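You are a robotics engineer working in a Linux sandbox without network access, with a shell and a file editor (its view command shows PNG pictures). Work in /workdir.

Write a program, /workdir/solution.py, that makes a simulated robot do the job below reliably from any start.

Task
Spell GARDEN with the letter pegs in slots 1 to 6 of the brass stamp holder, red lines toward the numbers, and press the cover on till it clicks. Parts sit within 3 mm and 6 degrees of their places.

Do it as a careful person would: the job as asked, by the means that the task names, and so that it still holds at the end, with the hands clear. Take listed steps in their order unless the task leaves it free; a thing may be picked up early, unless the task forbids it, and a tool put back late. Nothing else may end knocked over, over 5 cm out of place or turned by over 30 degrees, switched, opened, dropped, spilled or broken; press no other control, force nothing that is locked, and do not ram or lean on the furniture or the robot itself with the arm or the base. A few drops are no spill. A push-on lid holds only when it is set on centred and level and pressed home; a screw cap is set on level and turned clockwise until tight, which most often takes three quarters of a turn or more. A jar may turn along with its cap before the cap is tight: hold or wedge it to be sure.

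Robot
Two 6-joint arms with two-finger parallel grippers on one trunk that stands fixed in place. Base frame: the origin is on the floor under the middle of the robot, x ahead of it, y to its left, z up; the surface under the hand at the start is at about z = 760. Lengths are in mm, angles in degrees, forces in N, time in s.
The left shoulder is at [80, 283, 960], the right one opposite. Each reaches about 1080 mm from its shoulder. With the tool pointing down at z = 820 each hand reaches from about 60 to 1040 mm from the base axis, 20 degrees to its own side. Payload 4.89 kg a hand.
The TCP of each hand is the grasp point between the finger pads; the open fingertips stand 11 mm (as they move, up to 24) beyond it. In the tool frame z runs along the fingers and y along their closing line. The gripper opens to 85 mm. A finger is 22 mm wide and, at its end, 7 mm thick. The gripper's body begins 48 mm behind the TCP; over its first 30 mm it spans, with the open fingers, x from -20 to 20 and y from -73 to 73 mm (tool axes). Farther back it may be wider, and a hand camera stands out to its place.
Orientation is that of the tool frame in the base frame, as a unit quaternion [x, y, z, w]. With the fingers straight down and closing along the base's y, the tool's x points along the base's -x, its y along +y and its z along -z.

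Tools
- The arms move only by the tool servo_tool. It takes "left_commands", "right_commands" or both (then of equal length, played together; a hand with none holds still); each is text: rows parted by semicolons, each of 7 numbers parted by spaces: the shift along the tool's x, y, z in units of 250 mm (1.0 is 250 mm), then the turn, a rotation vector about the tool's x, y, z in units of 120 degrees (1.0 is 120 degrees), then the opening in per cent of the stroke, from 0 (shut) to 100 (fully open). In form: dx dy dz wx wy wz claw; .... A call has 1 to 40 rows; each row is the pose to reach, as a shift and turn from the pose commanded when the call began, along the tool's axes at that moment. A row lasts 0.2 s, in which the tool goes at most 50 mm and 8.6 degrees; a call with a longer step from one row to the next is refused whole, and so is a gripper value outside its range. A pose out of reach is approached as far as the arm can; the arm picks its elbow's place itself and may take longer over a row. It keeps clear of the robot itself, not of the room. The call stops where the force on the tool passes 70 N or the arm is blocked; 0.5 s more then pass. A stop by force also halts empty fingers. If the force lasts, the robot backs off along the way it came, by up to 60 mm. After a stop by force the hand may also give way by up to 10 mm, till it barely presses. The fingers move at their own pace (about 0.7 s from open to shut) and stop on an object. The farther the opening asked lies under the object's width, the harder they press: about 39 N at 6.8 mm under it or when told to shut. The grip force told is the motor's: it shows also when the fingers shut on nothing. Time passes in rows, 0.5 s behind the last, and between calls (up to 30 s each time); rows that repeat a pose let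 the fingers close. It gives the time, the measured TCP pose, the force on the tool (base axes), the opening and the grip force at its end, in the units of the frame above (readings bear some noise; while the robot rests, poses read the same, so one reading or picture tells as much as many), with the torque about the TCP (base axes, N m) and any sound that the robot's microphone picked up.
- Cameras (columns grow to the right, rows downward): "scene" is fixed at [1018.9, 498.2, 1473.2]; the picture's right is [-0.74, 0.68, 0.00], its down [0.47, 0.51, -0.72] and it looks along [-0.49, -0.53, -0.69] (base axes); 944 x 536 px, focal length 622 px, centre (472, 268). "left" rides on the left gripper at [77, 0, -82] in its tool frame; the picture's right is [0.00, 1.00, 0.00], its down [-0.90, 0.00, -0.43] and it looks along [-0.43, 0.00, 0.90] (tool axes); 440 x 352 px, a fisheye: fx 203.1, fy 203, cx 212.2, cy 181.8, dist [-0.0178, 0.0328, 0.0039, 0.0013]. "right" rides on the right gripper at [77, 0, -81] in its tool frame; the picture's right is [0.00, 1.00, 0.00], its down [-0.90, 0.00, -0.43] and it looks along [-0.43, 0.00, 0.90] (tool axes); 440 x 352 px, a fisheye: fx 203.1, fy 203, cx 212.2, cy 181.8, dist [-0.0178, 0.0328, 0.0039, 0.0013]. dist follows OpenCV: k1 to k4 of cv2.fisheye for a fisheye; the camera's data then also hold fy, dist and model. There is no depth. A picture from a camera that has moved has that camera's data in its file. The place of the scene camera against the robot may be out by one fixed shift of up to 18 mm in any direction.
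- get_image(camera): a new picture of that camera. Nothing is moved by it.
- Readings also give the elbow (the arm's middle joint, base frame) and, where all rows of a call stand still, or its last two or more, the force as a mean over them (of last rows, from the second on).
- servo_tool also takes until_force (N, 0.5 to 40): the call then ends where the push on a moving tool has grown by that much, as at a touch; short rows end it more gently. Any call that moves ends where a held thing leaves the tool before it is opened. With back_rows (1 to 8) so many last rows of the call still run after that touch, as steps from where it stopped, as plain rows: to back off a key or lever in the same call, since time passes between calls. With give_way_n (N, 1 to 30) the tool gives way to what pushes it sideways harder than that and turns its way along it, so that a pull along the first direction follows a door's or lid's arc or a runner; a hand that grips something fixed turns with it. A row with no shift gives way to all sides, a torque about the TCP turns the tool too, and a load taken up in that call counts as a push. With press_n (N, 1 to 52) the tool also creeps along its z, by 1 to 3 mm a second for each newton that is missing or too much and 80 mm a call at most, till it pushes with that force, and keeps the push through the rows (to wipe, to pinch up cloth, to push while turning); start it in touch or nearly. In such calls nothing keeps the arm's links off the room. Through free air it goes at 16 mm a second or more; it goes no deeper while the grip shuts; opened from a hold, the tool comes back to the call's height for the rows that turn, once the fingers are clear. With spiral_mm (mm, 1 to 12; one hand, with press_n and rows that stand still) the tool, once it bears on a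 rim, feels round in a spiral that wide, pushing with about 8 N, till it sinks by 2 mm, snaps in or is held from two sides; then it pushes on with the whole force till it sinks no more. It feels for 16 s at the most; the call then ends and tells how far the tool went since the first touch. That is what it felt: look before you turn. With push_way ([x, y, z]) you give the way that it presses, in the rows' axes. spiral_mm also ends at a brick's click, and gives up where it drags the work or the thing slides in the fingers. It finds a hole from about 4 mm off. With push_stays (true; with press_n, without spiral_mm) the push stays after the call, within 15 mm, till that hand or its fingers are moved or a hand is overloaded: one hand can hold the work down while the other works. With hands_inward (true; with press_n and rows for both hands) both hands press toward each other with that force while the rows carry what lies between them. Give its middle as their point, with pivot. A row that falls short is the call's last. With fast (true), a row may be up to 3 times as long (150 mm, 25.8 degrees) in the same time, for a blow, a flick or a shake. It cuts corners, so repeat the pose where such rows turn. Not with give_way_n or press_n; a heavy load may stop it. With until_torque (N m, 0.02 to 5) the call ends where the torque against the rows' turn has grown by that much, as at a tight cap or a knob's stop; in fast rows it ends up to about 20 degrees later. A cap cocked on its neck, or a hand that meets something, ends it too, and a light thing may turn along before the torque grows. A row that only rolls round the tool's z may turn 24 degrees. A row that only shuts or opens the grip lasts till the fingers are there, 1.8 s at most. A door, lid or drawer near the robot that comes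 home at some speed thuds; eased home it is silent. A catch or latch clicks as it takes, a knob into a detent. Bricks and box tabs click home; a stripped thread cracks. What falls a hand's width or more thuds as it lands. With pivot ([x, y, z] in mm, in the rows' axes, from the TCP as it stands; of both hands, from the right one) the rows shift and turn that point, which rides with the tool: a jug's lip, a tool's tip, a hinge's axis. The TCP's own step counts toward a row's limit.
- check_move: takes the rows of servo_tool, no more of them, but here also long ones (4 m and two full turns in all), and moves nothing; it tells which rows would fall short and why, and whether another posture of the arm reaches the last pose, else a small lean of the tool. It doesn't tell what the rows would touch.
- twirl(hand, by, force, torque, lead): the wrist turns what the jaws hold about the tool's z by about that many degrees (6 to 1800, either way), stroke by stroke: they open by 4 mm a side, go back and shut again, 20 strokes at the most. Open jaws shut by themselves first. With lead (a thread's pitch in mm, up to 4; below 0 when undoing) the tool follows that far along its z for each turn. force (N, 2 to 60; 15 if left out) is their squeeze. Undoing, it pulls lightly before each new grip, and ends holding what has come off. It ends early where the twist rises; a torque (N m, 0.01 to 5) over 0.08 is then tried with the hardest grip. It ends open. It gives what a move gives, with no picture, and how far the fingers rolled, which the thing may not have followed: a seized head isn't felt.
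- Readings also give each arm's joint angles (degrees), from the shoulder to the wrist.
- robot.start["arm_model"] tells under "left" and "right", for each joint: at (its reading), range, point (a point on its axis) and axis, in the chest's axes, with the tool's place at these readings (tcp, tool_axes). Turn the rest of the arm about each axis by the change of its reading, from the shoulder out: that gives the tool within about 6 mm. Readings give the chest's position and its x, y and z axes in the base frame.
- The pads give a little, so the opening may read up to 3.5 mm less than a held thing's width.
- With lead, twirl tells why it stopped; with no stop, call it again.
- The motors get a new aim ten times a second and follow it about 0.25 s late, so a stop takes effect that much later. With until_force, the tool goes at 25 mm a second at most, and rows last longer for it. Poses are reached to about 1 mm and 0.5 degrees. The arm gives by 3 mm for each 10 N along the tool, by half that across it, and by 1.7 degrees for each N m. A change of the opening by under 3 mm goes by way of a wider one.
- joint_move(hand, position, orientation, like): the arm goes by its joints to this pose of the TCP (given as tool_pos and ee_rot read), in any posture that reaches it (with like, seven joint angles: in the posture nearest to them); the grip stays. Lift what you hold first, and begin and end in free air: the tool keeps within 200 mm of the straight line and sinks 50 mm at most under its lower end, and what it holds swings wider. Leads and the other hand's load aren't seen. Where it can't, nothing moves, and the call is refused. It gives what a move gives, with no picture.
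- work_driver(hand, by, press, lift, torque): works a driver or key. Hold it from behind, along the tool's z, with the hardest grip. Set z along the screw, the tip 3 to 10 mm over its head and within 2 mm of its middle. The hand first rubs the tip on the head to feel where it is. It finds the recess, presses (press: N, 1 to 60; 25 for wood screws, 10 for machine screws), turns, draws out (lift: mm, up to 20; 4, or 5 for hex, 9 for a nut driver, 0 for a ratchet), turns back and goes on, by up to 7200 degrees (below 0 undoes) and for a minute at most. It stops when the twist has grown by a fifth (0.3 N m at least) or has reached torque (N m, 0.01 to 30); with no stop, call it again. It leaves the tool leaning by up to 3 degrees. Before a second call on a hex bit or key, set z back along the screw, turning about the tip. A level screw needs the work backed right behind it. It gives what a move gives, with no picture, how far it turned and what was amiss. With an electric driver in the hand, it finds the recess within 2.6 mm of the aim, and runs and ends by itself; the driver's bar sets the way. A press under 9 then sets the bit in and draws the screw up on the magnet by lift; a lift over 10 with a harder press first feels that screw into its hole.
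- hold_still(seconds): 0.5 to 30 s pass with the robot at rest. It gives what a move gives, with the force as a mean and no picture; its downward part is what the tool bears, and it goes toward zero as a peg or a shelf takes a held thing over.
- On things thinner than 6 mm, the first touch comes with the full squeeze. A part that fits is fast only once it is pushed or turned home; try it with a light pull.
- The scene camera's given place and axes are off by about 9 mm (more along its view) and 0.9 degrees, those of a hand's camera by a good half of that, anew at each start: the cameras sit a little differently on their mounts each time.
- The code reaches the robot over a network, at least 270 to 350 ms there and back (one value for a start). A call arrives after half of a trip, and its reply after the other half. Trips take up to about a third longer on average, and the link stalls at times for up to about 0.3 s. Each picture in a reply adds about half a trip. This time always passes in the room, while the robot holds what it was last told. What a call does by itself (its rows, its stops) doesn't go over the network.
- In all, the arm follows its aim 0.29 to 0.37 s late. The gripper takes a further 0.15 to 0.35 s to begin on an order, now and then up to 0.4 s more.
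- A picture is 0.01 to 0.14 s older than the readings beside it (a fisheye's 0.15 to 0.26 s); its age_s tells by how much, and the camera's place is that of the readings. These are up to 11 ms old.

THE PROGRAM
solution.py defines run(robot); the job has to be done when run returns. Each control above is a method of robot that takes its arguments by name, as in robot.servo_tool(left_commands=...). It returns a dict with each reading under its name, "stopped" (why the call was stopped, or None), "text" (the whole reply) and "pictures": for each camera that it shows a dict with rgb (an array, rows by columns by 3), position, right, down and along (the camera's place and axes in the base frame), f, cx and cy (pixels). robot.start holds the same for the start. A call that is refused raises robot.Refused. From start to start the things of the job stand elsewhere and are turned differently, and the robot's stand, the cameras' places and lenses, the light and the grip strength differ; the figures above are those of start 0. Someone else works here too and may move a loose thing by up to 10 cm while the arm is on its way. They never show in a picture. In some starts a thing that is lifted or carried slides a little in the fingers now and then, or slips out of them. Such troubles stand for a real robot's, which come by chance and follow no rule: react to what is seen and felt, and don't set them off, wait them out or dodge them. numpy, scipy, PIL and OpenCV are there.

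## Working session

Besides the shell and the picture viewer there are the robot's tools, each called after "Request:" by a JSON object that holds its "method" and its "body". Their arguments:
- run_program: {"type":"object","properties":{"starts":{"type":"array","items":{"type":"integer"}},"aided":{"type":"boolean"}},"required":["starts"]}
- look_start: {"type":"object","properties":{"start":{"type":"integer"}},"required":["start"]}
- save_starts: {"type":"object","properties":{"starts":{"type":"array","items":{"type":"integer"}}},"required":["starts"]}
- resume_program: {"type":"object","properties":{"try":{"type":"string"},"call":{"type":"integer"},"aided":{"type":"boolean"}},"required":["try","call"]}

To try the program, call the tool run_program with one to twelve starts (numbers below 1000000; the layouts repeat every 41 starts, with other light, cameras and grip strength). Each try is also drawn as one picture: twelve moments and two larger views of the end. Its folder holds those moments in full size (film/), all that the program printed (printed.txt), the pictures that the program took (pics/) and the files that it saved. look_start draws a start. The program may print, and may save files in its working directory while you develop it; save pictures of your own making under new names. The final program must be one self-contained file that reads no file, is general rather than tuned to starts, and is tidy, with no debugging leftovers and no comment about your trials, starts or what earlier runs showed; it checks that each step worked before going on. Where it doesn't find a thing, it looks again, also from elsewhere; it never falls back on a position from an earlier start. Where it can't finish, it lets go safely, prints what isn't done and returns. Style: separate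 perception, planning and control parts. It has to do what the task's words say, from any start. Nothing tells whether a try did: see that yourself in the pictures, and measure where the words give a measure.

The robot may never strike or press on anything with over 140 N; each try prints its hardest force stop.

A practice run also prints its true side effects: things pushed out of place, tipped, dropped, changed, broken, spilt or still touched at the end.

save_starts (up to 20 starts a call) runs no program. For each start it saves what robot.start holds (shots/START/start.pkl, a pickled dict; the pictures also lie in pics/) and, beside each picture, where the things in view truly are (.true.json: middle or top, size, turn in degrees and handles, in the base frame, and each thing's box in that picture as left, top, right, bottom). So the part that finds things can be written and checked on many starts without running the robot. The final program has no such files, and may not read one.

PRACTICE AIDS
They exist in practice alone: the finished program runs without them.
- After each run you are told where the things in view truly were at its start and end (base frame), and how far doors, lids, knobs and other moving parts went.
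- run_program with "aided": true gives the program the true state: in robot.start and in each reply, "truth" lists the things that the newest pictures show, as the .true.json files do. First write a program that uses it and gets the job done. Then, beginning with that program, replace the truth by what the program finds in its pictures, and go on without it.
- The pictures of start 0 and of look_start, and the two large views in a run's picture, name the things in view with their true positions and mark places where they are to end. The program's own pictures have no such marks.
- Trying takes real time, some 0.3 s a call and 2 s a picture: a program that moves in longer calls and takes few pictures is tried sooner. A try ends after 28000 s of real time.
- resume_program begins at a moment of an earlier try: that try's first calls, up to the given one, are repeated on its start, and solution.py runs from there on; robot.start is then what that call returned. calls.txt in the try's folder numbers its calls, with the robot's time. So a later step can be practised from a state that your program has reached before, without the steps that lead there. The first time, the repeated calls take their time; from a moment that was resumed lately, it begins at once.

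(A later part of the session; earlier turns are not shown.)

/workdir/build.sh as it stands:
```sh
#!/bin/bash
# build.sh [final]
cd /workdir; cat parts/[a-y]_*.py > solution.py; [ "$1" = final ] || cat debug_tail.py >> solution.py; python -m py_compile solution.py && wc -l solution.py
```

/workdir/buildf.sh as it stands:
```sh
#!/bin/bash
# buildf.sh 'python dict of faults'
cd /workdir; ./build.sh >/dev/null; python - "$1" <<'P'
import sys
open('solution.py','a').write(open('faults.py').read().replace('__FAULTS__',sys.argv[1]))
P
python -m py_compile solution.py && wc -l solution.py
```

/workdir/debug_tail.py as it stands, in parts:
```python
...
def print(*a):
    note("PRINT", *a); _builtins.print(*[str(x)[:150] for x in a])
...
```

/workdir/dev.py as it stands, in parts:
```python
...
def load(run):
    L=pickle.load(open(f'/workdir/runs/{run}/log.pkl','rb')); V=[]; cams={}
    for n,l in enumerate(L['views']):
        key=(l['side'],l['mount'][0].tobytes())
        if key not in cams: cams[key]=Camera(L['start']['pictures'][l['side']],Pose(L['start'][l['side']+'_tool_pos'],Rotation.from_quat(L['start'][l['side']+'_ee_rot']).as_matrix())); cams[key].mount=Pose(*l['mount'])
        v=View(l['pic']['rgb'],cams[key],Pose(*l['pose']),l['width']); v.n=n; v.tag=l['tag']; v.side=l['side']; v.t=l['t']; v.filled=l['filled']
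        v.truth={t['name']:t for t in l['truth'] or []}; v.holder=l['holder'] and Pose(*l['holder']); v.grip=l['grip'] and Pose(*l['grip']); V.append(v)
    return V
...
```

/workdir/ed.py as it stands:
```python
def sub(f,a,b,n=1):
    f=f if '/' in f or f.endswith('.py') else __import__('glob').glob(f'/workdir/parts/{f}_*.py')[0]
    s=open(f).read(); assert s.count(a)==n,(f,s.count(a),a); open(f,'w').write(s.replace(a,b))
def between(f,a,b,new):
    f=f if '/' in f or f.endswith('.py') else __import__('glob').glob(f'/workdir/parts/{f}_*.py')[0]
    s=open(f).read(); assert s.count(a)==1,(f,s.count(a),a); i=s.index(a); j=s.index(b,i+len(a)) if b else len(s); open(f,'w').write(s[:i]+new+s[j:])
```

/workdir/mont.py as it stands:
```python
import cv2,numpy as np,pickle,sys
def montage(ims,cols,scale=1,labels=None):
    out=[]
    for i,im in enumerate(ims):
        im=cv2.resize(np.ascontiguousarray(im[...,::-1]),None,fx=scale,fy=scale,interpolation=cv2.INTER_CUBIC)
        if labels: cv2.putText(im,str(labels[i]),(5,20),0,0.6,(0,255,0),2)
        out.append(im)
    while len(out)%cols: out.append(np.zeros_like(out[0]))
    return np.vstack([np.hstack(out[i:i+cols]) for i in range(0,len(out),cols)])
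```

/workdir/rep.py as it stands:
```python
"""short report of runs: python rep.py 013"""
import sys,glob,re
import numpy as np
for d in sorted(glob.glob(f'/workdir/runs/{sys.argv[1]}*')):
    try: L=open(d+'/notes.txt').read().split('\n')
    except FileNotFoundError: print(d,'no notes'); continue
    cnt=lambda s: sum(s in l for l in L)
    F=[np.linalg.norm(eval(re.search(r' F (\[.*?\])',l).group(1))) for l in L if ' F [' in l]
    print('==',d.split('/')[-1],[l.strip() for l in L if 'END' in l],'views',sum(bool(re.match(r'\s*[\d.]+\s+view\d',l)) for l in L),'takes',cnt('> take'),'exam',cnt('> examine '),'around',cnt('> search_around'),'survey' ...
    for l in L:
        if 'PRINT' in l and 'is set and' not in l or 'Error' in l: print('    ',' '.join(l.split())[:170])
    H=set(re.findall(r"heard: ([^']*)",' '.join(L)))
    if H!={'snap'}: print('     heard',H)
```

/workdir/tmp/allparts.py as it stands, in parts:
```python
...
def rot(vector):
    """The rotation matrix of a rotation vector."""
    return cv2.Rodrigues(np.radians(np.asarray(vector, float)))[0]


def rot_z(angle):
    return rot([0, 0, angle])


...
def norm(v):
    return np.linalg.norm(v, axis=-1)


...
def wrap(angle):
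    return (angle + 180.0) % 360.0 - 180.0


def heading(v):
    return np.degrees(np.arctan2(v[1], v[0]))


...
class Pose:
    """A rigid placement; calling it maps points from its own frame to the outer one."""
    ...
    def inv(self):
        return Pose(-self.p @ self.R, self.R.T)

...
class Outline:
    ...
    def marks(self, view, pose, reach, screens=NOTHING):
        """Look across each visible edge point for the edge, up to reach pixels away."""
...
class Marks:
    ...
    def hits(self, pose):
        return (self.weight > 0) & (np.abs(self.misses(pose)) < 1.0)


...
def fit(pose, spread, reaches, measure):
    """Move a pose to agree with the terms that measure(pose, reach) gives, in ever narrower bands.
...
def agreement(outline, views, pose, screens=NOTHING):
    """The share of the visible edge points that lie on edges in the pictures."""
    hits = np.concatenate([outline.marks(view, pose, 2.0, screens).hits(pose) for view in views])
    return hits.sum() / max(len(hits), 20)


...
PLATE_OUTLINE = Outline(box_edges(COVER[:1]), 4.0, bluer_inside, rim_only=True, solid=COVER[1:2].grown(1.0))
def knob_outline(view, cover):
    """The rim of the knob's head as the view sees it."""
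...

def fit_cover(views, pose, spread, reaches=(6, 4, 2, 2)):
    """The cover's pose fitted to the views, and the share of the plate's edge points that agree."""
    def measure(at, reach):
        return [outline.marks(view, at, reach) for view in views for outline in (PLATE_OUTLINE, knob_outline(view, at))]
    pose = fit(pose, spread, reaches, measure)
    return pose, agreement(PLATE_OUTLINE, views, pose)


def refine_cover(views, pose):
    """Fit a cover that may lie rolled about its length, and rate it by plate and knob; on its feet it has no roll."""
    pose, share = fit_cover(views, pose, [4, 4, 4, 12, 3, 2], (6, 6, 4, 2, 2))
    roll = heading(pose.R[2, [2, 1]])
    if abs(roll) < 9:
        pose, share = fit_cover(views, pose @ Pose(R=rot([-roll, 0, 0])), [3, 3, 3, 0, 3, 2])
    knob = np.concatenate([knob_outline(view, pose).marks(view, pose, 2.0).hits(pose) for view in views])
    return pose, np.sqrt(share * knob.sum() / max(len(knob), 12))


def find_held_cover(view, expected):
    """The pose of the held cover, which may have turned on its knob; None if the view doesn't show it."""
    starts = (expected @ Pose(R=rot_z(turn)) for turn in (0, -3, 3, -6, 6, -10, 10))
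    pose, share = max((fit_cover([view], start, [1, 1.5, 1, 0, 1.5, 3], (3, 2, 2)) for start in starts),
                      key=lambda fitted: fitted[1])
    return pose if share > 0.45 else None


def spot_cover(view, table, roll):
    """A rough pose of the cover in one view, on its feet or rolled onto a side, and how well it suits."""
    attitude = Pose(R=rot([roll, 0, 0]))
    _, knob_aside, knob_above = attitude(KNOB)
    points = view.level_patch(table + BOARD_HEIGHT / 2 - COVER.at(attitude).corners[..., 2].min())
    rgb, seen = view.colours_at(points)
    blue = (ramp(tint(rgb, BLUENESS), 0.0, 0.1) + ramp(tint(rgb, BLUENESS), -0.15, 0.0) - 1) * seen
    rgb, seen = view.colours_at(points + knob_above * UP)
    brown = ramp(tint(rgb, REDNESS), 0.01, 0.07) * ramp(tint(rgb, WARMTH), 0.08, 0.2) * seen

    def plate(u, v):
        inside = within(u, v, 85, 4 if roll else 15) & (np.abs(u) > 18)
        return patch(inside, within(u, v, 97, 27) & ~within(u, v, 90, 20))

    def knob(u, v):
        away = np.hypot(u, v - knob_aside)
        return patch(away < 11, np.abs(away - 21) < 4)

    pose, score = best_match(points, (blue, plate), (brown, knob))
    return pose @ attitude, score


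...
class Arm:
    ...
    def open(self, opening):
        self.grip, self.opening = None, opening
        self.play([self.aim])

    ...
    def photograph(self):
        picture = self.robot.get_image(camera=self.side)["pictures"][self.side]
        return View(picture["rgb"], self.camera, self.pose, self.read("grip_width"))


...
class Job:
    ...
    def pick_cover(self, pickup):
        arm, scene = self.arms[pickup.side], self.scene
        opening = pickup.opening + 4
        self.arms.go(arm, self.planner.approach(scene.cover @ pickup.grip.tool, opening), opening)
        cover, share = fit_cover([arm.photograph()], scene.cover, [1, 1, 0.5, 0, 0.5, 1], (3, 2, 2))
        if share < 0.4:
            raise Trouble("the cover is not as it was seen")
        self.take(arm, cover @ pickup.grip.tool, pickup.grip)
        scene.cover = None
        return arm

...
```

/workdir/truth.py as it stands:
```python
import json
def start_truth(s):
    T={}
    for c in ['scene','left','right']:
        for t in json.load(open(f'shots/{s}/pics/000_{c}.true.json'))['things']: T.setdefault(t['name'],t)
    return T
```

View /workdir/tmp/a.png

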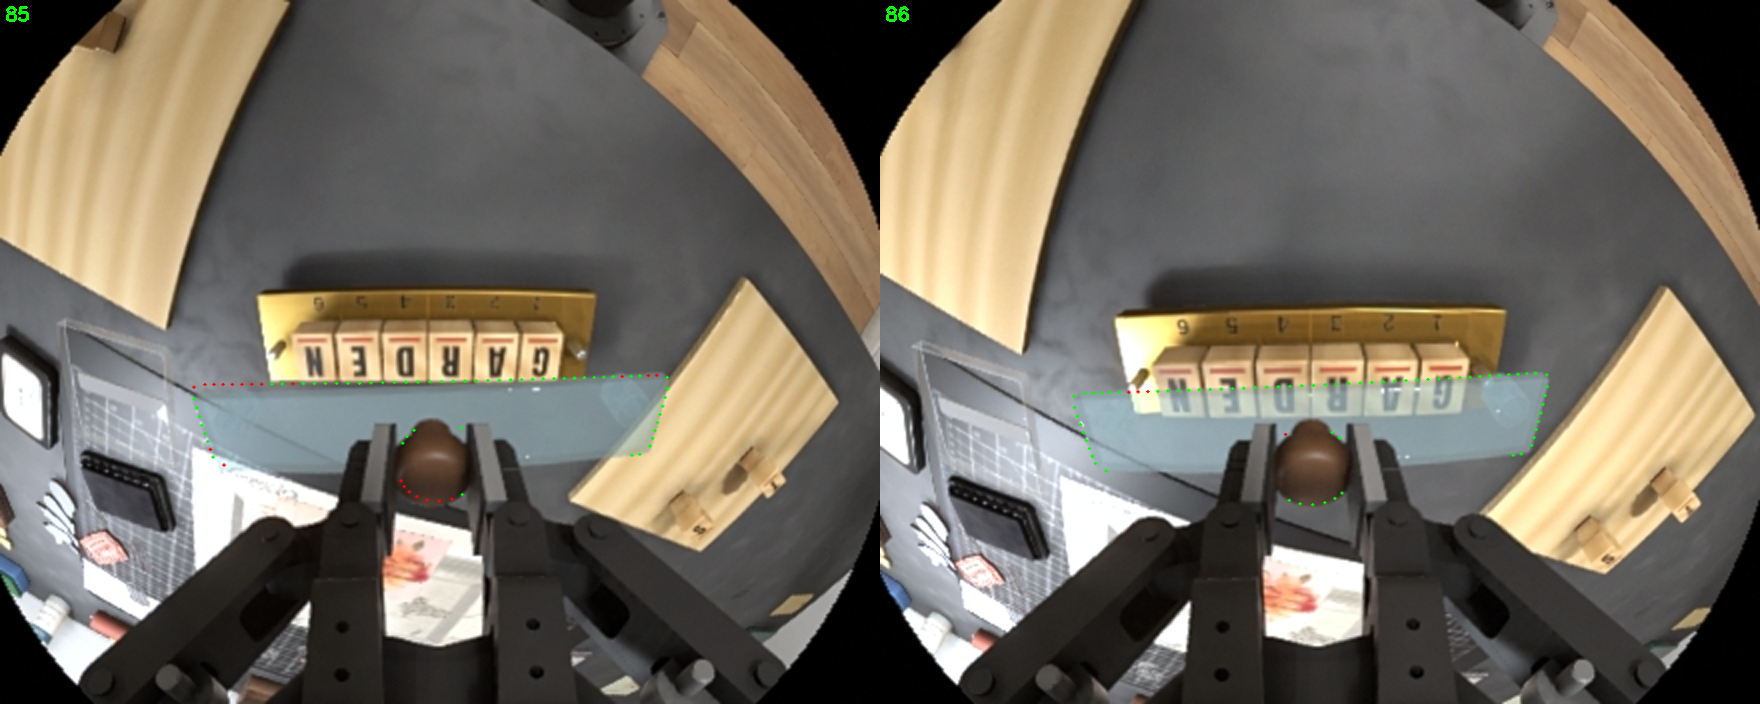

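```bash
cd /workdir; cat > t52.py <<'E'
from dev import *
cases=pickle.load(open('tmp/cover_cases.pkl','rb'))
held=[v for v in cases if 'sight_cover' in v.tag]
res={}
for v in held:
    exp=v.tool@v.grip.inv(); t=v.true; F=[]
    for turn in (0,-3,3,-6,6,-10,10):
        p,s=fit_cover([v],exp@Pose(R=rot_z(turn)),[1,1.5,1,0,1.5,3],(3,2,2))
        h=knob_outline(v,p).marks(v,p,2.).hits(p); F.append((p,s,h.sum()/max(len(h),12)))
    for name,key in dict(plate=lambda f:f[1],prod=lambda f:f[1]*f[2],mix=lambda f:f[1]+.25*f[2]).items():
        p,s,k=max(F,key=key); res.setdefault(name,[]).append((norm(p.p[:2]-t['centre'][:2]),abs(wrap(2*(p.yaw-t['yaw']))/2),s,k,np.sqrt(s*k)))
for k,r in res.items(): print(k); print(np.percentile(r,[0,10,50,90,100],axis=0))
E
python t52.py
```

```text
plate
[[0.08 0.01 0.69 0.17 0.4 ]
 [0.32 0.06 0.77 0.33 0.55]
 [0.67 0.33 0.91 0.58 0.73]
 [1.58 0.82 0.97 0.78 0.84]
 [1.92 2.28 0.98 0.92 0.88]]
prod
[[0.08 0.03 0.62 0.33 0.55]
 [0.36 0.08 0.69 0.48 0.63]
 [0.71 0.34 0.89 0.69 0.75]
 [1.7  0.96 0.97 0.83 0.85]
 [2.18 1.8  0.98 0.92 0.92]]
mix
[[0.08 0.03 0.66 0.33 0.55]
 [0.33 0.07 0.77 0.42 0.6 ]
 [0.6  0.32 0.91 0.67 0.75]
 [1.54 0.77 0.97 0.83 0.85]
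 [1.96 1.25 0.98 0.92 0.92]]
```

```bash
cd /workdir; python - <<'E'
from ed import *
between('d','def fit_cover(','def spot_cover','''def fit_cover(views, pose, spread, reaches=(6, 4, 2, 2)):
    """The cover's pose fitted to the views, and the shares of the plate's and the knob's edge points that agree."""
    def measure(at, reach):
        return [outline.marks(view, at, reach) for view in views for outline in (PLATE_OUTLINE, knob_outline(view, at))]

    pose = fit(pose, spread, reaches, measure)
    knob = np.concatenate([knob_outline(view, pose).marks(view, pose, 2.0).hits(pose) for view in views])
    return pose, agreement(PLATE_OUTLINE, views, pose), knob.sum() / max(len(knob), 12)


def refine_cover(views, pose):
    """Fit a cover that may lie rolled about its length, and rate the fit; on its feet it has no roll."""
    pose, plate, knob = fit_cover(views, pose, [4, 4, 4, 12, 3, 2], (6, 6, 4, 2, 2))
    roll = heading(pose.R[2, [2, 1]])
    if abs(roll) < 9:
        pose, plate, knob = fit_cover(views, pose @ Pose(R=rot([-roll, 0, 0])), [3, 3, 3, 0, 3, 2])
    return pose, np.sqrt(plate * knob)


def find_held_cover(view, expected):
    """The pose of the held cover, which may have turned on its knob; None if the view doesn't show it."""
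    starts = (expected @ Pose(R=rot_z(turn)) for turn in (0, -3, 3, -6, 6, -10, 10))
    pose, plate, _ = max((fit_cover([view], start, [1, 1.5, 1, 0, 1.5, 3], (3, 2, 2)) for start in starts),
                         key=lambda fitted: fitted[1] + fitted[2] / 4)
    return pose if plate > 0.45 else None


''')
sub('h','''        cover, share = fit_cover([arm.photograph()], scene.cover, [1, 1, 0.5, 0, 0.5, 1], (3, 2, 2))
        if share < 0.4:''','''        cover, plate, knob = fit_cover([arm.photograph()], scene.cover, [1, 1, 0.5, 0, 0.5, 1], (3, 2, 2))
        if max(plate, knob) < 0.4:''')
E
./buildf.sh '{"only_cover":9,"cover":[("moving",1,[0,170,0],[0,0,20]),("side",40,[0,0,0],[-50,0,0]),("side",45,[0,0,0],[55,0,0]),("holder",50,[0,32,0],[-40,0,0]),("holder",50,[0,-38,0],[40,0,0])]}'
```

```text
2060 solution.py
```

Request:
{"method": "run_program", "body": {"starts": [29,46], "aided": true}}

```text
start 29: the program ran to its end; ended at 679 s after 252 calls; force stops 0; side effects: none; picture: runs/022_start29/film.png
truly, at the start (base frame, mm): stamp holder middle [668.0, 4.0, 777.0], turned -78.0 degrees; letter g peg middle [533.0, 228.0, 786.0], turned -126.0 degrees; letter a peg middle [539.0, 107.0, 778.0], turned -59.0 degrees; letter r peg middle [627.0, -191.0, 786.0], turned 24.0 degrees; letter d peg middle [596.0, 331.0, 786.0], turned 49.0 degrees; letter e peg middle [569.0, 295.0, 786.0], turned -150.0 degrees; letter n peg middle [528.0, -279.0, 786.0], turned 41.0 degrees; clear cover middle [698.0, -319.0, 789.0], turned 153.0 degrees; letter t peg middle [627.0, 302.0, 786.0], turned -11.0 degrees; letter s peg middle [686.0, 263.0, 786.0], turned 170.0 degrees; first letter board middle [629.0, 270.0, 764.0], turned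 -95.0 degrees; letter b peg middle [559.0, -235.0, 786.0], turned 86.0 degrees; second letter board middle [614.0, -241.0, 764.0], turned -97.0 degrees; square acrylic block middle [802.0, -172.0, 770.0], turned -77.0 degrees; long lettering stamp middle [802.0, -172.0, 764.0], turned 103.0 degrees; ink pad lid middle [864.0, -278.0, 766.0], turned -4.0 degrees
truly, at the end (base frame, mm): stamp holder middle [668.0, 4.0, 777.0], turned -78.0 degrees; letter g peg middle [533.0, 228.0, 786.0], turned -126.0 degrees; letter a peg middle [539.0, 107.0, 778.0], turned -59.0 degrees; letter r peg middle [627.0, -190.0, 786.0], turned 24.0 degrees; letter d peg middle [596.0, 331.0, 786.0], turned 49.0 degrees; letter e peg middle [569.0, 295.0, 786.0], turned -150.0 degrees; letter n peg middle [528.0, -279.0, 786.0], turned 41.0 degrees; clear cover middle [671.0, 4.0, 805.0], turned -77.0 degrees; letter t peg middle [627.0, 302.0, 786.0], turned -11.0 degrees; letter b peg middle [559.0, -234.0, 786.0], turned 86.0 degrees; first letter board middle [629.0, 270.0, 764.0], turned -95.0 degrees; white tag middle [790.0, -610.0, 760.0], turned -96.0 degrees; letter s peg middle [686.0, 263.0, 786.0], turned 170.0 degrees; second letter board middle [614.0, -241.0, 764.0], turned -97.0 degrees; heat tool switch middle [910.0, -621.0, 820.0], slid to 0.0 (shut 0.0, open 12.0)
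truly, parts that move: heat tool switch slides from 0 (shut) to 12 (open) mm: 0 at the start, 0 to 0 on the way, 0 at the end
set_cover: the right hand lost what it held (on purpose)
set_cover: the right hand lost what it held (on purpose)
set_cover: the right hand lost what it held (on purpose)
set_cover: the right hand lost what it held (on purpose)
set_cover: the right arm has no way to [727.  17. 877.]
Not done: G is not in slot 1; A is not in slot 2; R is not in slot 3; D is not in slot 4; E is not in slot 5; N is not in slot 6

start 46: the program ran to its end; ended at 922 s after 319 calls; force stops 0; side effects: none; picture: runs/022_start46/film.png
truly, at the start (base frame, mm): stamp holder middle [626.0, 80.0, 777.0], turned -168.0 degrees; letter g peg middle [730.0, 366.0, 786.0], turned -154.0 degrees; letter a peg middle [629.0, 289.0, 786.0], turned 95.0 degrees; letter r peg middle [610.0, -156.0, 786.0], turned -142.0 degrees; letter d peg middle [508.0, 163.0, 773.0], turned 164.0 degrees; letter e peg middle [632.0, 381.0, 786.0], turned -5.0 degrees; letter n peg middle [523.0, -118.0, 786.0], turned 3.0 degrees; clear cover middle [643.0, -272.0, 789.0], turned 94.0 degrees; letter b peg middle [554.0, -212.0, 786.0], turned 106.0 degrees; second letter board middle [607.0, -200.0, 764.0], turned -77.0 degrees; letter t peg middle [625.0, 339.0, 786.0], turned -11.0 degrees; letter s peg middle [685.0, 300.0, 786.0], turned 170.0 degrees; square acrylic block middle [802.0, -122.0, 770.0], turned -77.0 degrees; long lettering stamp middle [802.0, -122.0, 764.0], turned 103.0 degrees; first letter board middle [628.0, 307.0, 764.0], turned -95.0 degrees; ink pad lid middle [864.0, -228.0, 766.0], turned -4.0 degrees
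truly, at the end (base frame, mm): stamp holder middle [626.0, 80.0, 777.0], turned -168.0 degrees; letter g peg middle [730.0, 366.0, 786.0], turned -154.0 degrees; letter a peg middle [629.0, 289.0, 786.0], turned 95.0 degrees; letter r peg middle [599.0, -157.0, 786.0], turned -154.0 degrees; letter d peg middle [508.0, 163.0, 773.0], turned 164.0 degrees; letter e peg middle [632.0, 381.0, 786.0], turned -5.0 degrees; letter n peg middle [523.0, -118.0, 786.0], turned 3.0 degrees; clear cover middle [627.0, 77.0, 805.0], turned 12.0 degrees; letter t peg middle [625.0, 339.0, 786.0], turned -11.0 degrees; first letter board middle [628.0, 307.0, 764.0], turned -95.0 degrees; letter s peg middle [685.0, 300.0, 786.0], turned 170.0 degrees; white tag middle [790.0, -560.0, 760.0], turned -96.0 degrees; letter b peg middle [554.0, -212.0, 786.0], turned 106.0 degrees; second letter board middle [607.0, -200.0, 764.0], turned -77.0 degrees
truly, parts that move: heat tool switch slides from 0 (shut) to 12 (open) mm: 0 at the start, 0 to 0 on the way, 0 at the end
set_cover: the right hand lost what it held (on purpose)
set_cover: the right hand lost what it held (on purpose)
set_cover: the right hand lost what it held (on purpose)
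set_cover: the right hand lost what it held (on purpose)
set_cover: the left hand lost what it held
set_cover: the left hand lost what it held (on purpose)
Not done: G is not in slot 1; A is not in slot 2; R is not in slot 3; D is not in slot 4; E is not in slot 5; N is not in slot 6
```

```bash
cd /workdir; python rep.py 022; grep -n -E "PRINT|FAULT|TRUE clear|< find_cover|> take|> put_down|> survey|> search_around|> press_on" runs/022_start29/notes.txt | cut -c1-190 | tail -60
```

```text
== 022_start29 ['678.8  END real 711 cpu 123'] views 91 takes 10 exam 0 around 4 survey 0 spiral 0 maxF 6
     162.2 PRINT set_cover: the right hand lost what it held (on purpose)
     272.8 PRINT set_cover: the right hand lost what it held (on purpose)
     394.2 PRINT set_cover: the right hand lost what it held (on purpose)
     510.3 PRINT set_cover: the right hand lost what it held (on purpose)
     614.0 PRINT set_cover: the right arm has no way to [727. 17. 877.]
     678.8 PRINT Not done: G is not in slot 1; A is not in slot 2; R is not in slot 3; D is not in slot 4; E is not in slot 5; N is not in slot 6
== 022_start46 ['921.6  END real 956 cpu 168'] views 112 takes 13 exam 0 around 6 survey 0 spiral 0 maxF 3
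     164.9 PRINT set_cover: the right hand lost what it held (on purpose)
     289.6 PRINT set_cover: the right hand lost what it held (on purpose)
     468.0 PRINT set_cover: the right hand lost what it held (on purpose)
     529.3 PRINT set_cover: the right hand lost what it held (on purpose)
     594.9 PRINT set_cover: the left hand lost what it held
     782.7 PRINT set_cover: the left hand lost what it held (on purpose)
     921.6 PRINT Not done: G is not in slot 1; A is not in slot 2; R is not in slot 3; D is not in slot 4; E is not in slot 5; N is not in slot 6
110: 271.3    FAULT: letting go at [ 588.5 -452.9  847.3]
111: 272.8        TRUE clear cover [631.0, -408.0, 776.0] yaw 137.0 tilt 103 [754.0, 799.0]
113: 272.8  PRINT set_cover: the right hand lost what it held (on purpose)
114: 272.8  > search_around [[ 588.5 -452.9  847.5]]
127: 282.1   < find_cover <[ 630.03 -408.77  776.46] yaw 136.7 z[ 0.66  0.7  -0.26]> cpu 5.3
135: 305.8    < find_cover <[ 630.13 -408.83  776.88] yaw 136.6 z[ 0.66  0.7  -0.27]> cpu 7.3
138: 324.1    > take [right <[ 648.87 -388.55  786.05] yaw 46.7 z[-0.43 -0.47 -0.77]>]
142: 331.7   > put_down [right]
143: 337.0        TRUE clear cover [643.0, -434.0, 864.0] yaw -132.0 tilt 63 [780.0, 948.0]
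144: 340.7        TRUE clear cover [640.0, -440.0, 845.0] yaw -74.0 tilt 3 [819.0, 872.0]
145: 345.8        TRUE clear cover [640.0, -440.0, 785.0] yaw -73.0 tilt 3 [759.0, 811.0]
147: 347.9        TRUE clear cover [641.0, -440.0, 785.0] yaw -73.0 tilt 0 [760.0, 810.0]
155: 370.1    < find_cover <[ 641.18 -439.67  783.07] yaw -73.3 z[ 0. -0.  1.]> cpu 6.4
158: 381.0    > take [right <[ 641.36 -439.73  814.33] yaw -163.3 z[-0.  0. -1.]>]
162: 386.1   > press_on [right <[ 0.  0. 24.] yaw 0.0 z[0. 0. 1.]>]
163: 388.9        TRUE clear cover [641.0, -440.0, 830.0] yaw -73.0 tilt 0 [804.0, 855.0]
164: 392.6        TRUE clear cover [640.0, -440.0, 829.0] yaw -74.0 tilt 44 [799.0, 859.0]
165: 392.6    FAULT: letting go at [ 620.7 -446.2  851.2]
166: 394.2        TRUE clear cover [669.0, -434.0, 778.0] yaw -70.0 tilt 63 [752.0, 805.0]
168: 394.2  PRINT set_cover: the right hand lost what it held (on purpose)
169: 394.2  > search_around [[ 620.7 -446.2  851.2]]
182: 402.9   < find_cover <[ 667.74 -434.87  775.15] yaw 109.7 z[0.82 0.29 0.49]> cpu 4.4
190: 426.1    < find_cover <[ 667.36 -434.98  777.31] yaw 109.5 z[0.82 0.29 0.49]> cpu 6.4
193: 442.4    > take [right <[ 680.63 -429.65  803.06] yaw 19.5 z[-0.01 -0.01 -1.  ]>]
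197: 447.9   > put_down [right]
198: 453.1        TRUE clear cover [599.0, -481.0, 847.0] yaw -40.0 tilt 2 [821.0, 873.0]
200: 459.2        TRUE clear cover [600.0, -480.0, 785.0] yaw -40.0 tilt 2 [760.0, 811.0]
202: 460.8        TRUE clear cover [599.0, -481.0, 785.0] yaw -40.0 tilt 0 [760.0, 810.0]
209: 484.6    < find_cover <[ 599.43 -481.09  783.19] yaw 139.5 z[ 0. -0.  1.]> cpu 6.0
212: 495.1    > take [right <[ 599.63 -480.99  814.13] yaw -130.5 z[-0.  0. -1.]>]
216: 500.5   > press_on [right <[ 0.  0. 24.] yaw 180.0 z[0. 0. 1.]>]
217: 505.2        TRUE clear cover [670.0, 4.0, 860.0] yaw -78.0 tilt 0 [835.0, 885.0]
221: 508.7        TRUE clear cover [639.0, -2.0, 855.0] yaw -78.0 tilt 40 [825.0, 885.0]
222: 508.7    FAULT: letting go at [621.   -6.  877.7]
223: 510.3        TRUE clear cover [608.0, -14.0, 778.0] yaw -79.0 tilt 63 [752.0, 805.0]
225: 510.3  PRINT set_cover: the right hand lost what it held (on purpose)
226: 510.3  > search_around [[620.9  -6.  877.6]]
233: 518.5   < find_cover <[609.44 -13.69 777.42] yaw 100.7 z[-0.86 -0.17  0.49]> cpu 4.4
241: 543.9    < find_cover <[609.4  -13.55 777.43] yaw 100.7 z[-0.86 -0.16  0.49]> cpu 6.3
244: 555.0    > take [right <[595.5  -16.46 803.58] yaw -169.5 z[ 0.01  0.   -1.  ]>]
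248: 560.5   > put_down [right]
249: 565.7        TRUE clear cover [656.0, -244.0, 857.0] yaw -137.0 tilt 7 [826.0, 889.0]
250: 567.6        TRUE clear cover [660.0, -260.0, 846.0] yaw -139.0 tilt 2 [820.0, 872.0]
251: 571.6        TRUE clear cover [660.0, -259.0, 793.0] yaw -139.0 tilt 2 [768.0, 819.0]
253: 573.1        TRUE clear cover [661.0, -260.0, 793.0] yaw -139.0 tilt 0 [768.0, 818.0]
261: 594.5    < find_cover <[ 661.02 -260.6   790.82] yaw 41.2 z[-0. -0.  1.]> cpu 6.1
264: 604.7    > take [right <[ 661.03 -260.55  822.4 ] yaw 131.0 z[ 0.  0. -1.]>]
268: 609.8   > press_on [right <[ 0.  0. 24.] yaw 180.0 z[0. 0. 1.]>]
269: 614.0        TRUE clear cover [669.0, 4.0, 861.0] yaw -77.0 tilt 0 [836.0, 886.0]
273: 614.0  PRINT set_cover: the right arm has no way to [727.  17. 877.]
274: 614.0  > put_down [right]
275: 616.9       TRUE clear cover [600.0, -39.0, 846.0] yaw -77.0 tilt 0 [821.0, 871.0]
276: 621.7       TRUE clear cover [600.0, -40.0, 785.0] yaw -77.0 tilt 0 [760.0, 810.0]
285: 642.0    < find_cover <[600.36 -39.85 783.3 ] yaw 102.5 z[-0.  0.  1.]> cpu 6.4
288: 653.0    > take [right <[600.46 -40.16 814.63] yaw -167.3 z[-0.  0. -1.]>]
292: 658.3   > press_on [right <[ 0.  0. 24.] yaw 180.0 z[0. 0. 1.]>]
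294: 661.3         TRUE clear cover [670.0, 4.0, 859.0] yaw -77.0 tilt 0 [834.0, 884.0]
298: 665.0         TRUE clear cover [671.0, 4.0, 825.0] yaw -78.0 tilt 0 [800.0, 850.0]
303: 669.0         TRUE clear cover [671.0, 4.0, 805.0] yaw -77.0 tilt 0 [780.0, 830.0]
307: 678.8  PRINT Not done: G is not in slot 1; A is not in slot 2; R is not in slot 3; D is not in slot 4; E is not in slot 5; N is not in slot 6
```

```bash
cd /workdir; grep -n -E "PRINT|FAULT|TRUE clear|TRUE letter|< find_cover|> take|> put_down|> survey|> search_around|> press_on" runs/022_start46/notes.txt | cut -c1-170 | tail -90
```

```text
108: 281.4   > press_on [right <[ 0.  0. 24.] yaw 0.0 z[0. 0. 1.]>]
109: 284.3        TRUE clear cover [659.0, -42.0, 821.0] yaw 176.0 tilt 1 [795.0, 846.0]
110: 288.1        TRUE clear cover [659.0, -41.0, 823.0] yaw 176.0 tilt 39 [793.0, 854.0]
111: 288.1    FAULT: letting go at [657.6 -62.2 848.8]
112: 289.6        TRUE clear cover [659.0, 1.0, 776.0] yaw 176.0 tilt 103 [754.0, 799.0]
114: 289.6  PRINT set_cover: the right hand lost what it held (on purpose)
115: 289.6  > search_around [[657.6 -62.2 848.9]]
122: 301.2   < find_cover <[658.94  -0.87 777.54] yaw -4.2 z[ 0.07  0.96 -0.25]> cpu 5.0
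132: 329.4    < find_cover <[658.98  -0.74 776.96] yaw 175.9 z[ 0.07  0.96 -0.26]> cpu 7.2
135: 341.8    > take [right <[580.09 -12.91 798.84] yaw -94.3 z[ 0.01  0.   -1.  ]>]
137: 347.8         TRUE clear cover [661.0, 1.0, 776.0] yaw 176.0 tilt 103 [754.0, 799.0]
140: 347.8   > put_down [right]
141: 352.9        TRUE clear cover [669.0, -49.0, 855.0] yaw 65.0 tilt 105 [829.0, 882.0]
142: 355.6        TRUE clear cover [662.0, -5.0, 835.0] yaw 26.0 tilt 105 [808.0, 861.0]
143: 361.0        TRUE clear cover [661.0, -5.0, 777.0] yaw 26.0 tilt 105 [753.0, 800.0]
145: 362.6        TRUE clear cover [661.0, -5.0, 776.0] yaw 26.0 tilt 103 [754.0, 799.0]
152: 383.8    < find_cover <[660.02  -3.49 777.12] yaw 25.5 z[ 0.41 -0.87 -0.27]> cpu 6.3
155: 399.0    > take [right <[672.28 -28.42 786.74] yaw -64.7 z[-0.28  0.57 -0.77]>]
159: 406.9   > put_down [right]
160: 412.1        TRUE clear cover [681.0, -101.0, 863.0] yaw -72.0 tilt 59 [779.0, 947.0]
161: 415.6        TRUE clear cover [679.0, -179.0, 846.0] yaw -124.0 tilt 3 [820.0, 872.0]
162: 419.6        TRUE clear cover [679.0, -180.0, 793.0] yaw -125.0 tilt 2 [767.0, 819.0]
164: 421.1        TRUE clear cover [679.0, -179.0, 789.0] yaw -124.0 tilt 3 [760.0, 819.0]
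171: 444.1    < find_cover <[ 679.27 -179.6   787.25] yaw -124.4 z[0.03 0.04 1.  ]> cpu 6.1
174: 454.7    > take [right <[ 680.28 -178.55  818.08] yaw 145.4 z[-0.03 -0.04 -1.  ]>]
178: 460.0   > press_on [right <[ 0.  0. 24.] yaw 0.0 z[0. 0. 1.]>]
179: 462.7        TRUE clear cover [680.0, -177.0, 835.0] yaw -124.0 tilt 3 [805.0, 864.0]
180: 466.5        TRUE clear cover [678.0, -178.0, 832.0] yaw -124.0 tilt 45 [798.0, 866.0]
181: 466.5    FAULT: letting go at [ 662.5 -165.5  852.6]
182: 468.0        TRUE clear cover [678.0, -181.0, 789.0] yaw -128.0 tilt 3 [760.0, 819.0]
184: 468.0  PRINT set_cover: the right hand lost what it held (on purpose)
185: 468.0  > search_around [[ 662.5 -165.6  852.7]]
192: 477.1   < find_cover <[ 678.67 -180.65  787.92] yaw 52.5 z[0.03 0.05 1.  ]> cpu 4.5
202: 501.8    < find_cover <[ 678.27 -181.12  787.39] yaw 52.3 z[0.03 0.04 1.  ]> cpu 6.4
205: 515.7    > take [right <[ 678.26 -178.97  817.91] yaw -38.0 z[-0.03 -0.03 -1.  ]>]
209: 520.6   > press_on [right <[ 0.  0. 24.] yaw 180.0 z[0. 0. 1.]>]
210: 524.3        TRUE clear cover [625.0, 77.0, 861.0] yaw -168.0 tilt 1 [835.0, 887.0]
214: 527.8        TRUE clear cover [622.0, 109.0, 856.0] yaw -168.0 tilt 39 [825.0, 888.0]
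215: 527.8    FAULT: letting go at [618.4 128.2 877.9]
216: 529.3        TRUE clear cover [613.0, 156.0, 777.0] yaw -171.0 tilt 90 [760.0, 794.0]
218: 529.3  PRINT set_cover: the right hand lost what it held (on purpose)
219: 529.3  > search_around [[618.4 128.1 878. ]]
227: 544.3   < find_cover <[613.21 153.89 776.82] yaw -171.9 z[-0.14  0.99 -0.05]> cpu 4.4
236: 573.9    < find_cover <[613.38 154.59 777.82] yaw 8.8 z[-0.15  0.99  0.05]> cpu 6.0
239: 585.2    > take [left <[609.57 177.16 795.18] yaw 98.9 z[ 0.05 -0.36 -0.93]>]
243: 591.6   > put_down [left]
244: 594.9        TRUE clear cover [619.0, 182.0, 780.0] yaw 139.0 tilt 118 [748.0, 813.0]
246: 594.9  PRINT set_cover: the left hand lost what it held
247: 594.9  > search_around [[609.9 152.1 882.4]]
254: 603.4   < find_cover <[620.01 182.54 781.92] yaw 139.0 z[-0.6  -0.63 -0.49]> cpu 4.7
263: 629.5    < find_cover <[620.17 182.8  781.45] yaw 139.0 z[-0.6  -0.63 -0.49]> cpu 6.6
266: 646.3    > take [left <[573.63 244.4  813.96] yaw 49.0 z[-0.06  0.04 -1.  ]>]
270: 651.8   > put_down [left]
271: 657.1        TRUE clear cover [628.0, 454.0, 852.0] yaw -103.0 tilt 127 [822.0, 883.0]
272: 662.3        TRUE clear cover [573.0, 514.0, 864.0] yaw 64.0 tilt 105 [835.0, 893.0]
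273: 664.4        TRUE clear cover [593.0, 521.0, 836.0] yaw 79.0 tilt 104 [814.0, 859.0]
274: 669.4        TRUE clear cover [594.0, 519.0, 777.0] yaw 79.0 tilt 104 [754.0, 799.0]
276: 671.0        TRUE clear cover [594.0, 519.0, 776.0] yaw 79.0 tilt 103 [754.0, 799.0]
283: 697.1    < find_cover <[594.81 518.71 777.79] yaw 79.3 z[-0.97  0.18 -0.14]> cpu 6.3
286: 708.8    > take [left <[570.08 523.48 789.88] yaw 169.4 z[ 0.52 -0.09 -0.85]>]
288: 716.0         TRUE clear cover [594.0, 517.0, 776.0] yaw 80.0 tilt 103 [754.0, 799.0]
291: 716.0   > put_down [left]
292: 721.2        TRUE clear cover [600.0, 549.0, 856.0] yaw 131.0 tilt 34 [804.0, 908.0]
293: 723.7        TRUE clear cover [600.0, 559.0, 847.0] yaw 140.0 tilt 11 [819.0, 874.0]
294: 728.6        TRUE clear cover [600.0, 559.0, 786.0] yaw 140.0 tilt 11 [758.0, 814.0]
296: 730.1        TRUE clear cover [603.0, 563.0, 785.0] yaw 140.0 tilt 0 [760.0, 810.0]
304: 752.1    < find_cover <[603.01 562.91 783.42] yaw 139.5 z[ 0. -0.  1.]> cpu 6.1
307: 767.9    > take [left <[602.74 563.01 814.53] yaw 49.5 z[ 0. -0. -1.]>]
311: 773.1   > press_on [left <[ 0.  0. 24.] yaw 0.0 z[0. 0. 1.]>]
312: 777.9        TRUE clear cover [626.0, 78.0, 862.0] yaw -168.0 tilt 0 [836.0, 887.0]
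316: 781.3        TRUE clear cover [617.0, 113.0, 855.0] yaw -167.0 tilt 40 [824.0, 886.0]
317: 781.3    FAULT: letting go at [612.8 132.7 878.7]
318: 782.7        TRUE clear cover [609.0, 135.0, 778.0] yaw -164.0 tilt 63 [752.0, 805.0]
320: 782.7  PRINT set_cover: the left hand lost what it held (on purpose)
321: 782.7  > search_around [[612.8 132.7 878.8]]
328: 792.5   < find_cover <[609.83 132.64 777.2 ] yaw 16.2 z[-0.24  0.83  0.5 ]> cpu 4.5
338: 822.3    < find_cover <[609.97 132.61 777.45] yaw 16.1 z[-0.24  0.84  0.49]> cpu 6.5
341: 833.6    > take [left <[605.81 146.45 803.9 ] yaw 106.2 z[ 0.   -0.01 -1.  ]>]
345: 839.0   > put_down [left]
346: 844.2        TRUE clear cover [609.0, 10.0, 855.0] yaw -81.0 tilt 41 [790.0, 920.0]
347: 847.5        TRUE clear cover [599.0, -59.0, 846.0] yaw -44.0 tilt 2 [820.0, 872.0]
348: 851.6        TRUE clear cover [601.0, -62.0, 793.0] yaw -44.0 tilt 2 [766.0, 820.0]
350: 853.1        TRUE clear cover [601.0, -62.0, 789.0] yaw -44.0 tilt 3 [760.0, 819.0]
357: 878.7    < find_cover <[601.42 -61.4  787.61] yaw 136.3 z[-0.04  0.03  1.  ]> cpu 6.4
360: 895.2    > take [right <[599.4  -61.15 818.05] yaw 46.3 z[ 0.03 -0.03 -1.  ]>]
364: 900.1   > press_on [right <[ 0.  0. 24.] yaw 0.0 z[0. 0. 1.]>]
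366: 904.0         TRUE clear cover [626.0, 76.0, 863.0] yaw 12.0 tilt 1 [837.0, 888.0]
370: 907.7         TRUE clear cover [626.0, 78.0, 824.0] yaw 12.0 tilt 1 [798.0, 850.0]
375: 911.9         TRUE clear cover [627.0, 77.0, 805.0] yaw 12.0 tilt 0 [780.0, 830.0]
379: 921.6  PRINT Not done: G is not in slot 1; A is not in slot 2; R is not in slot 3; D is not in slot 4; E is not in slot 5; N is not in slot 6
```

```bash
cd /workdir; rm -rf tmp/parts_022; cp -r parts tmp/parts_022; ./build.sh; grep -c FAULT solution.py; df -h /workdir | tail -1; du -sh runs
```

```text
2019 solution.py
0
/dev/vda        252G  5.8G   76G   8% /
2.6G	runs
```

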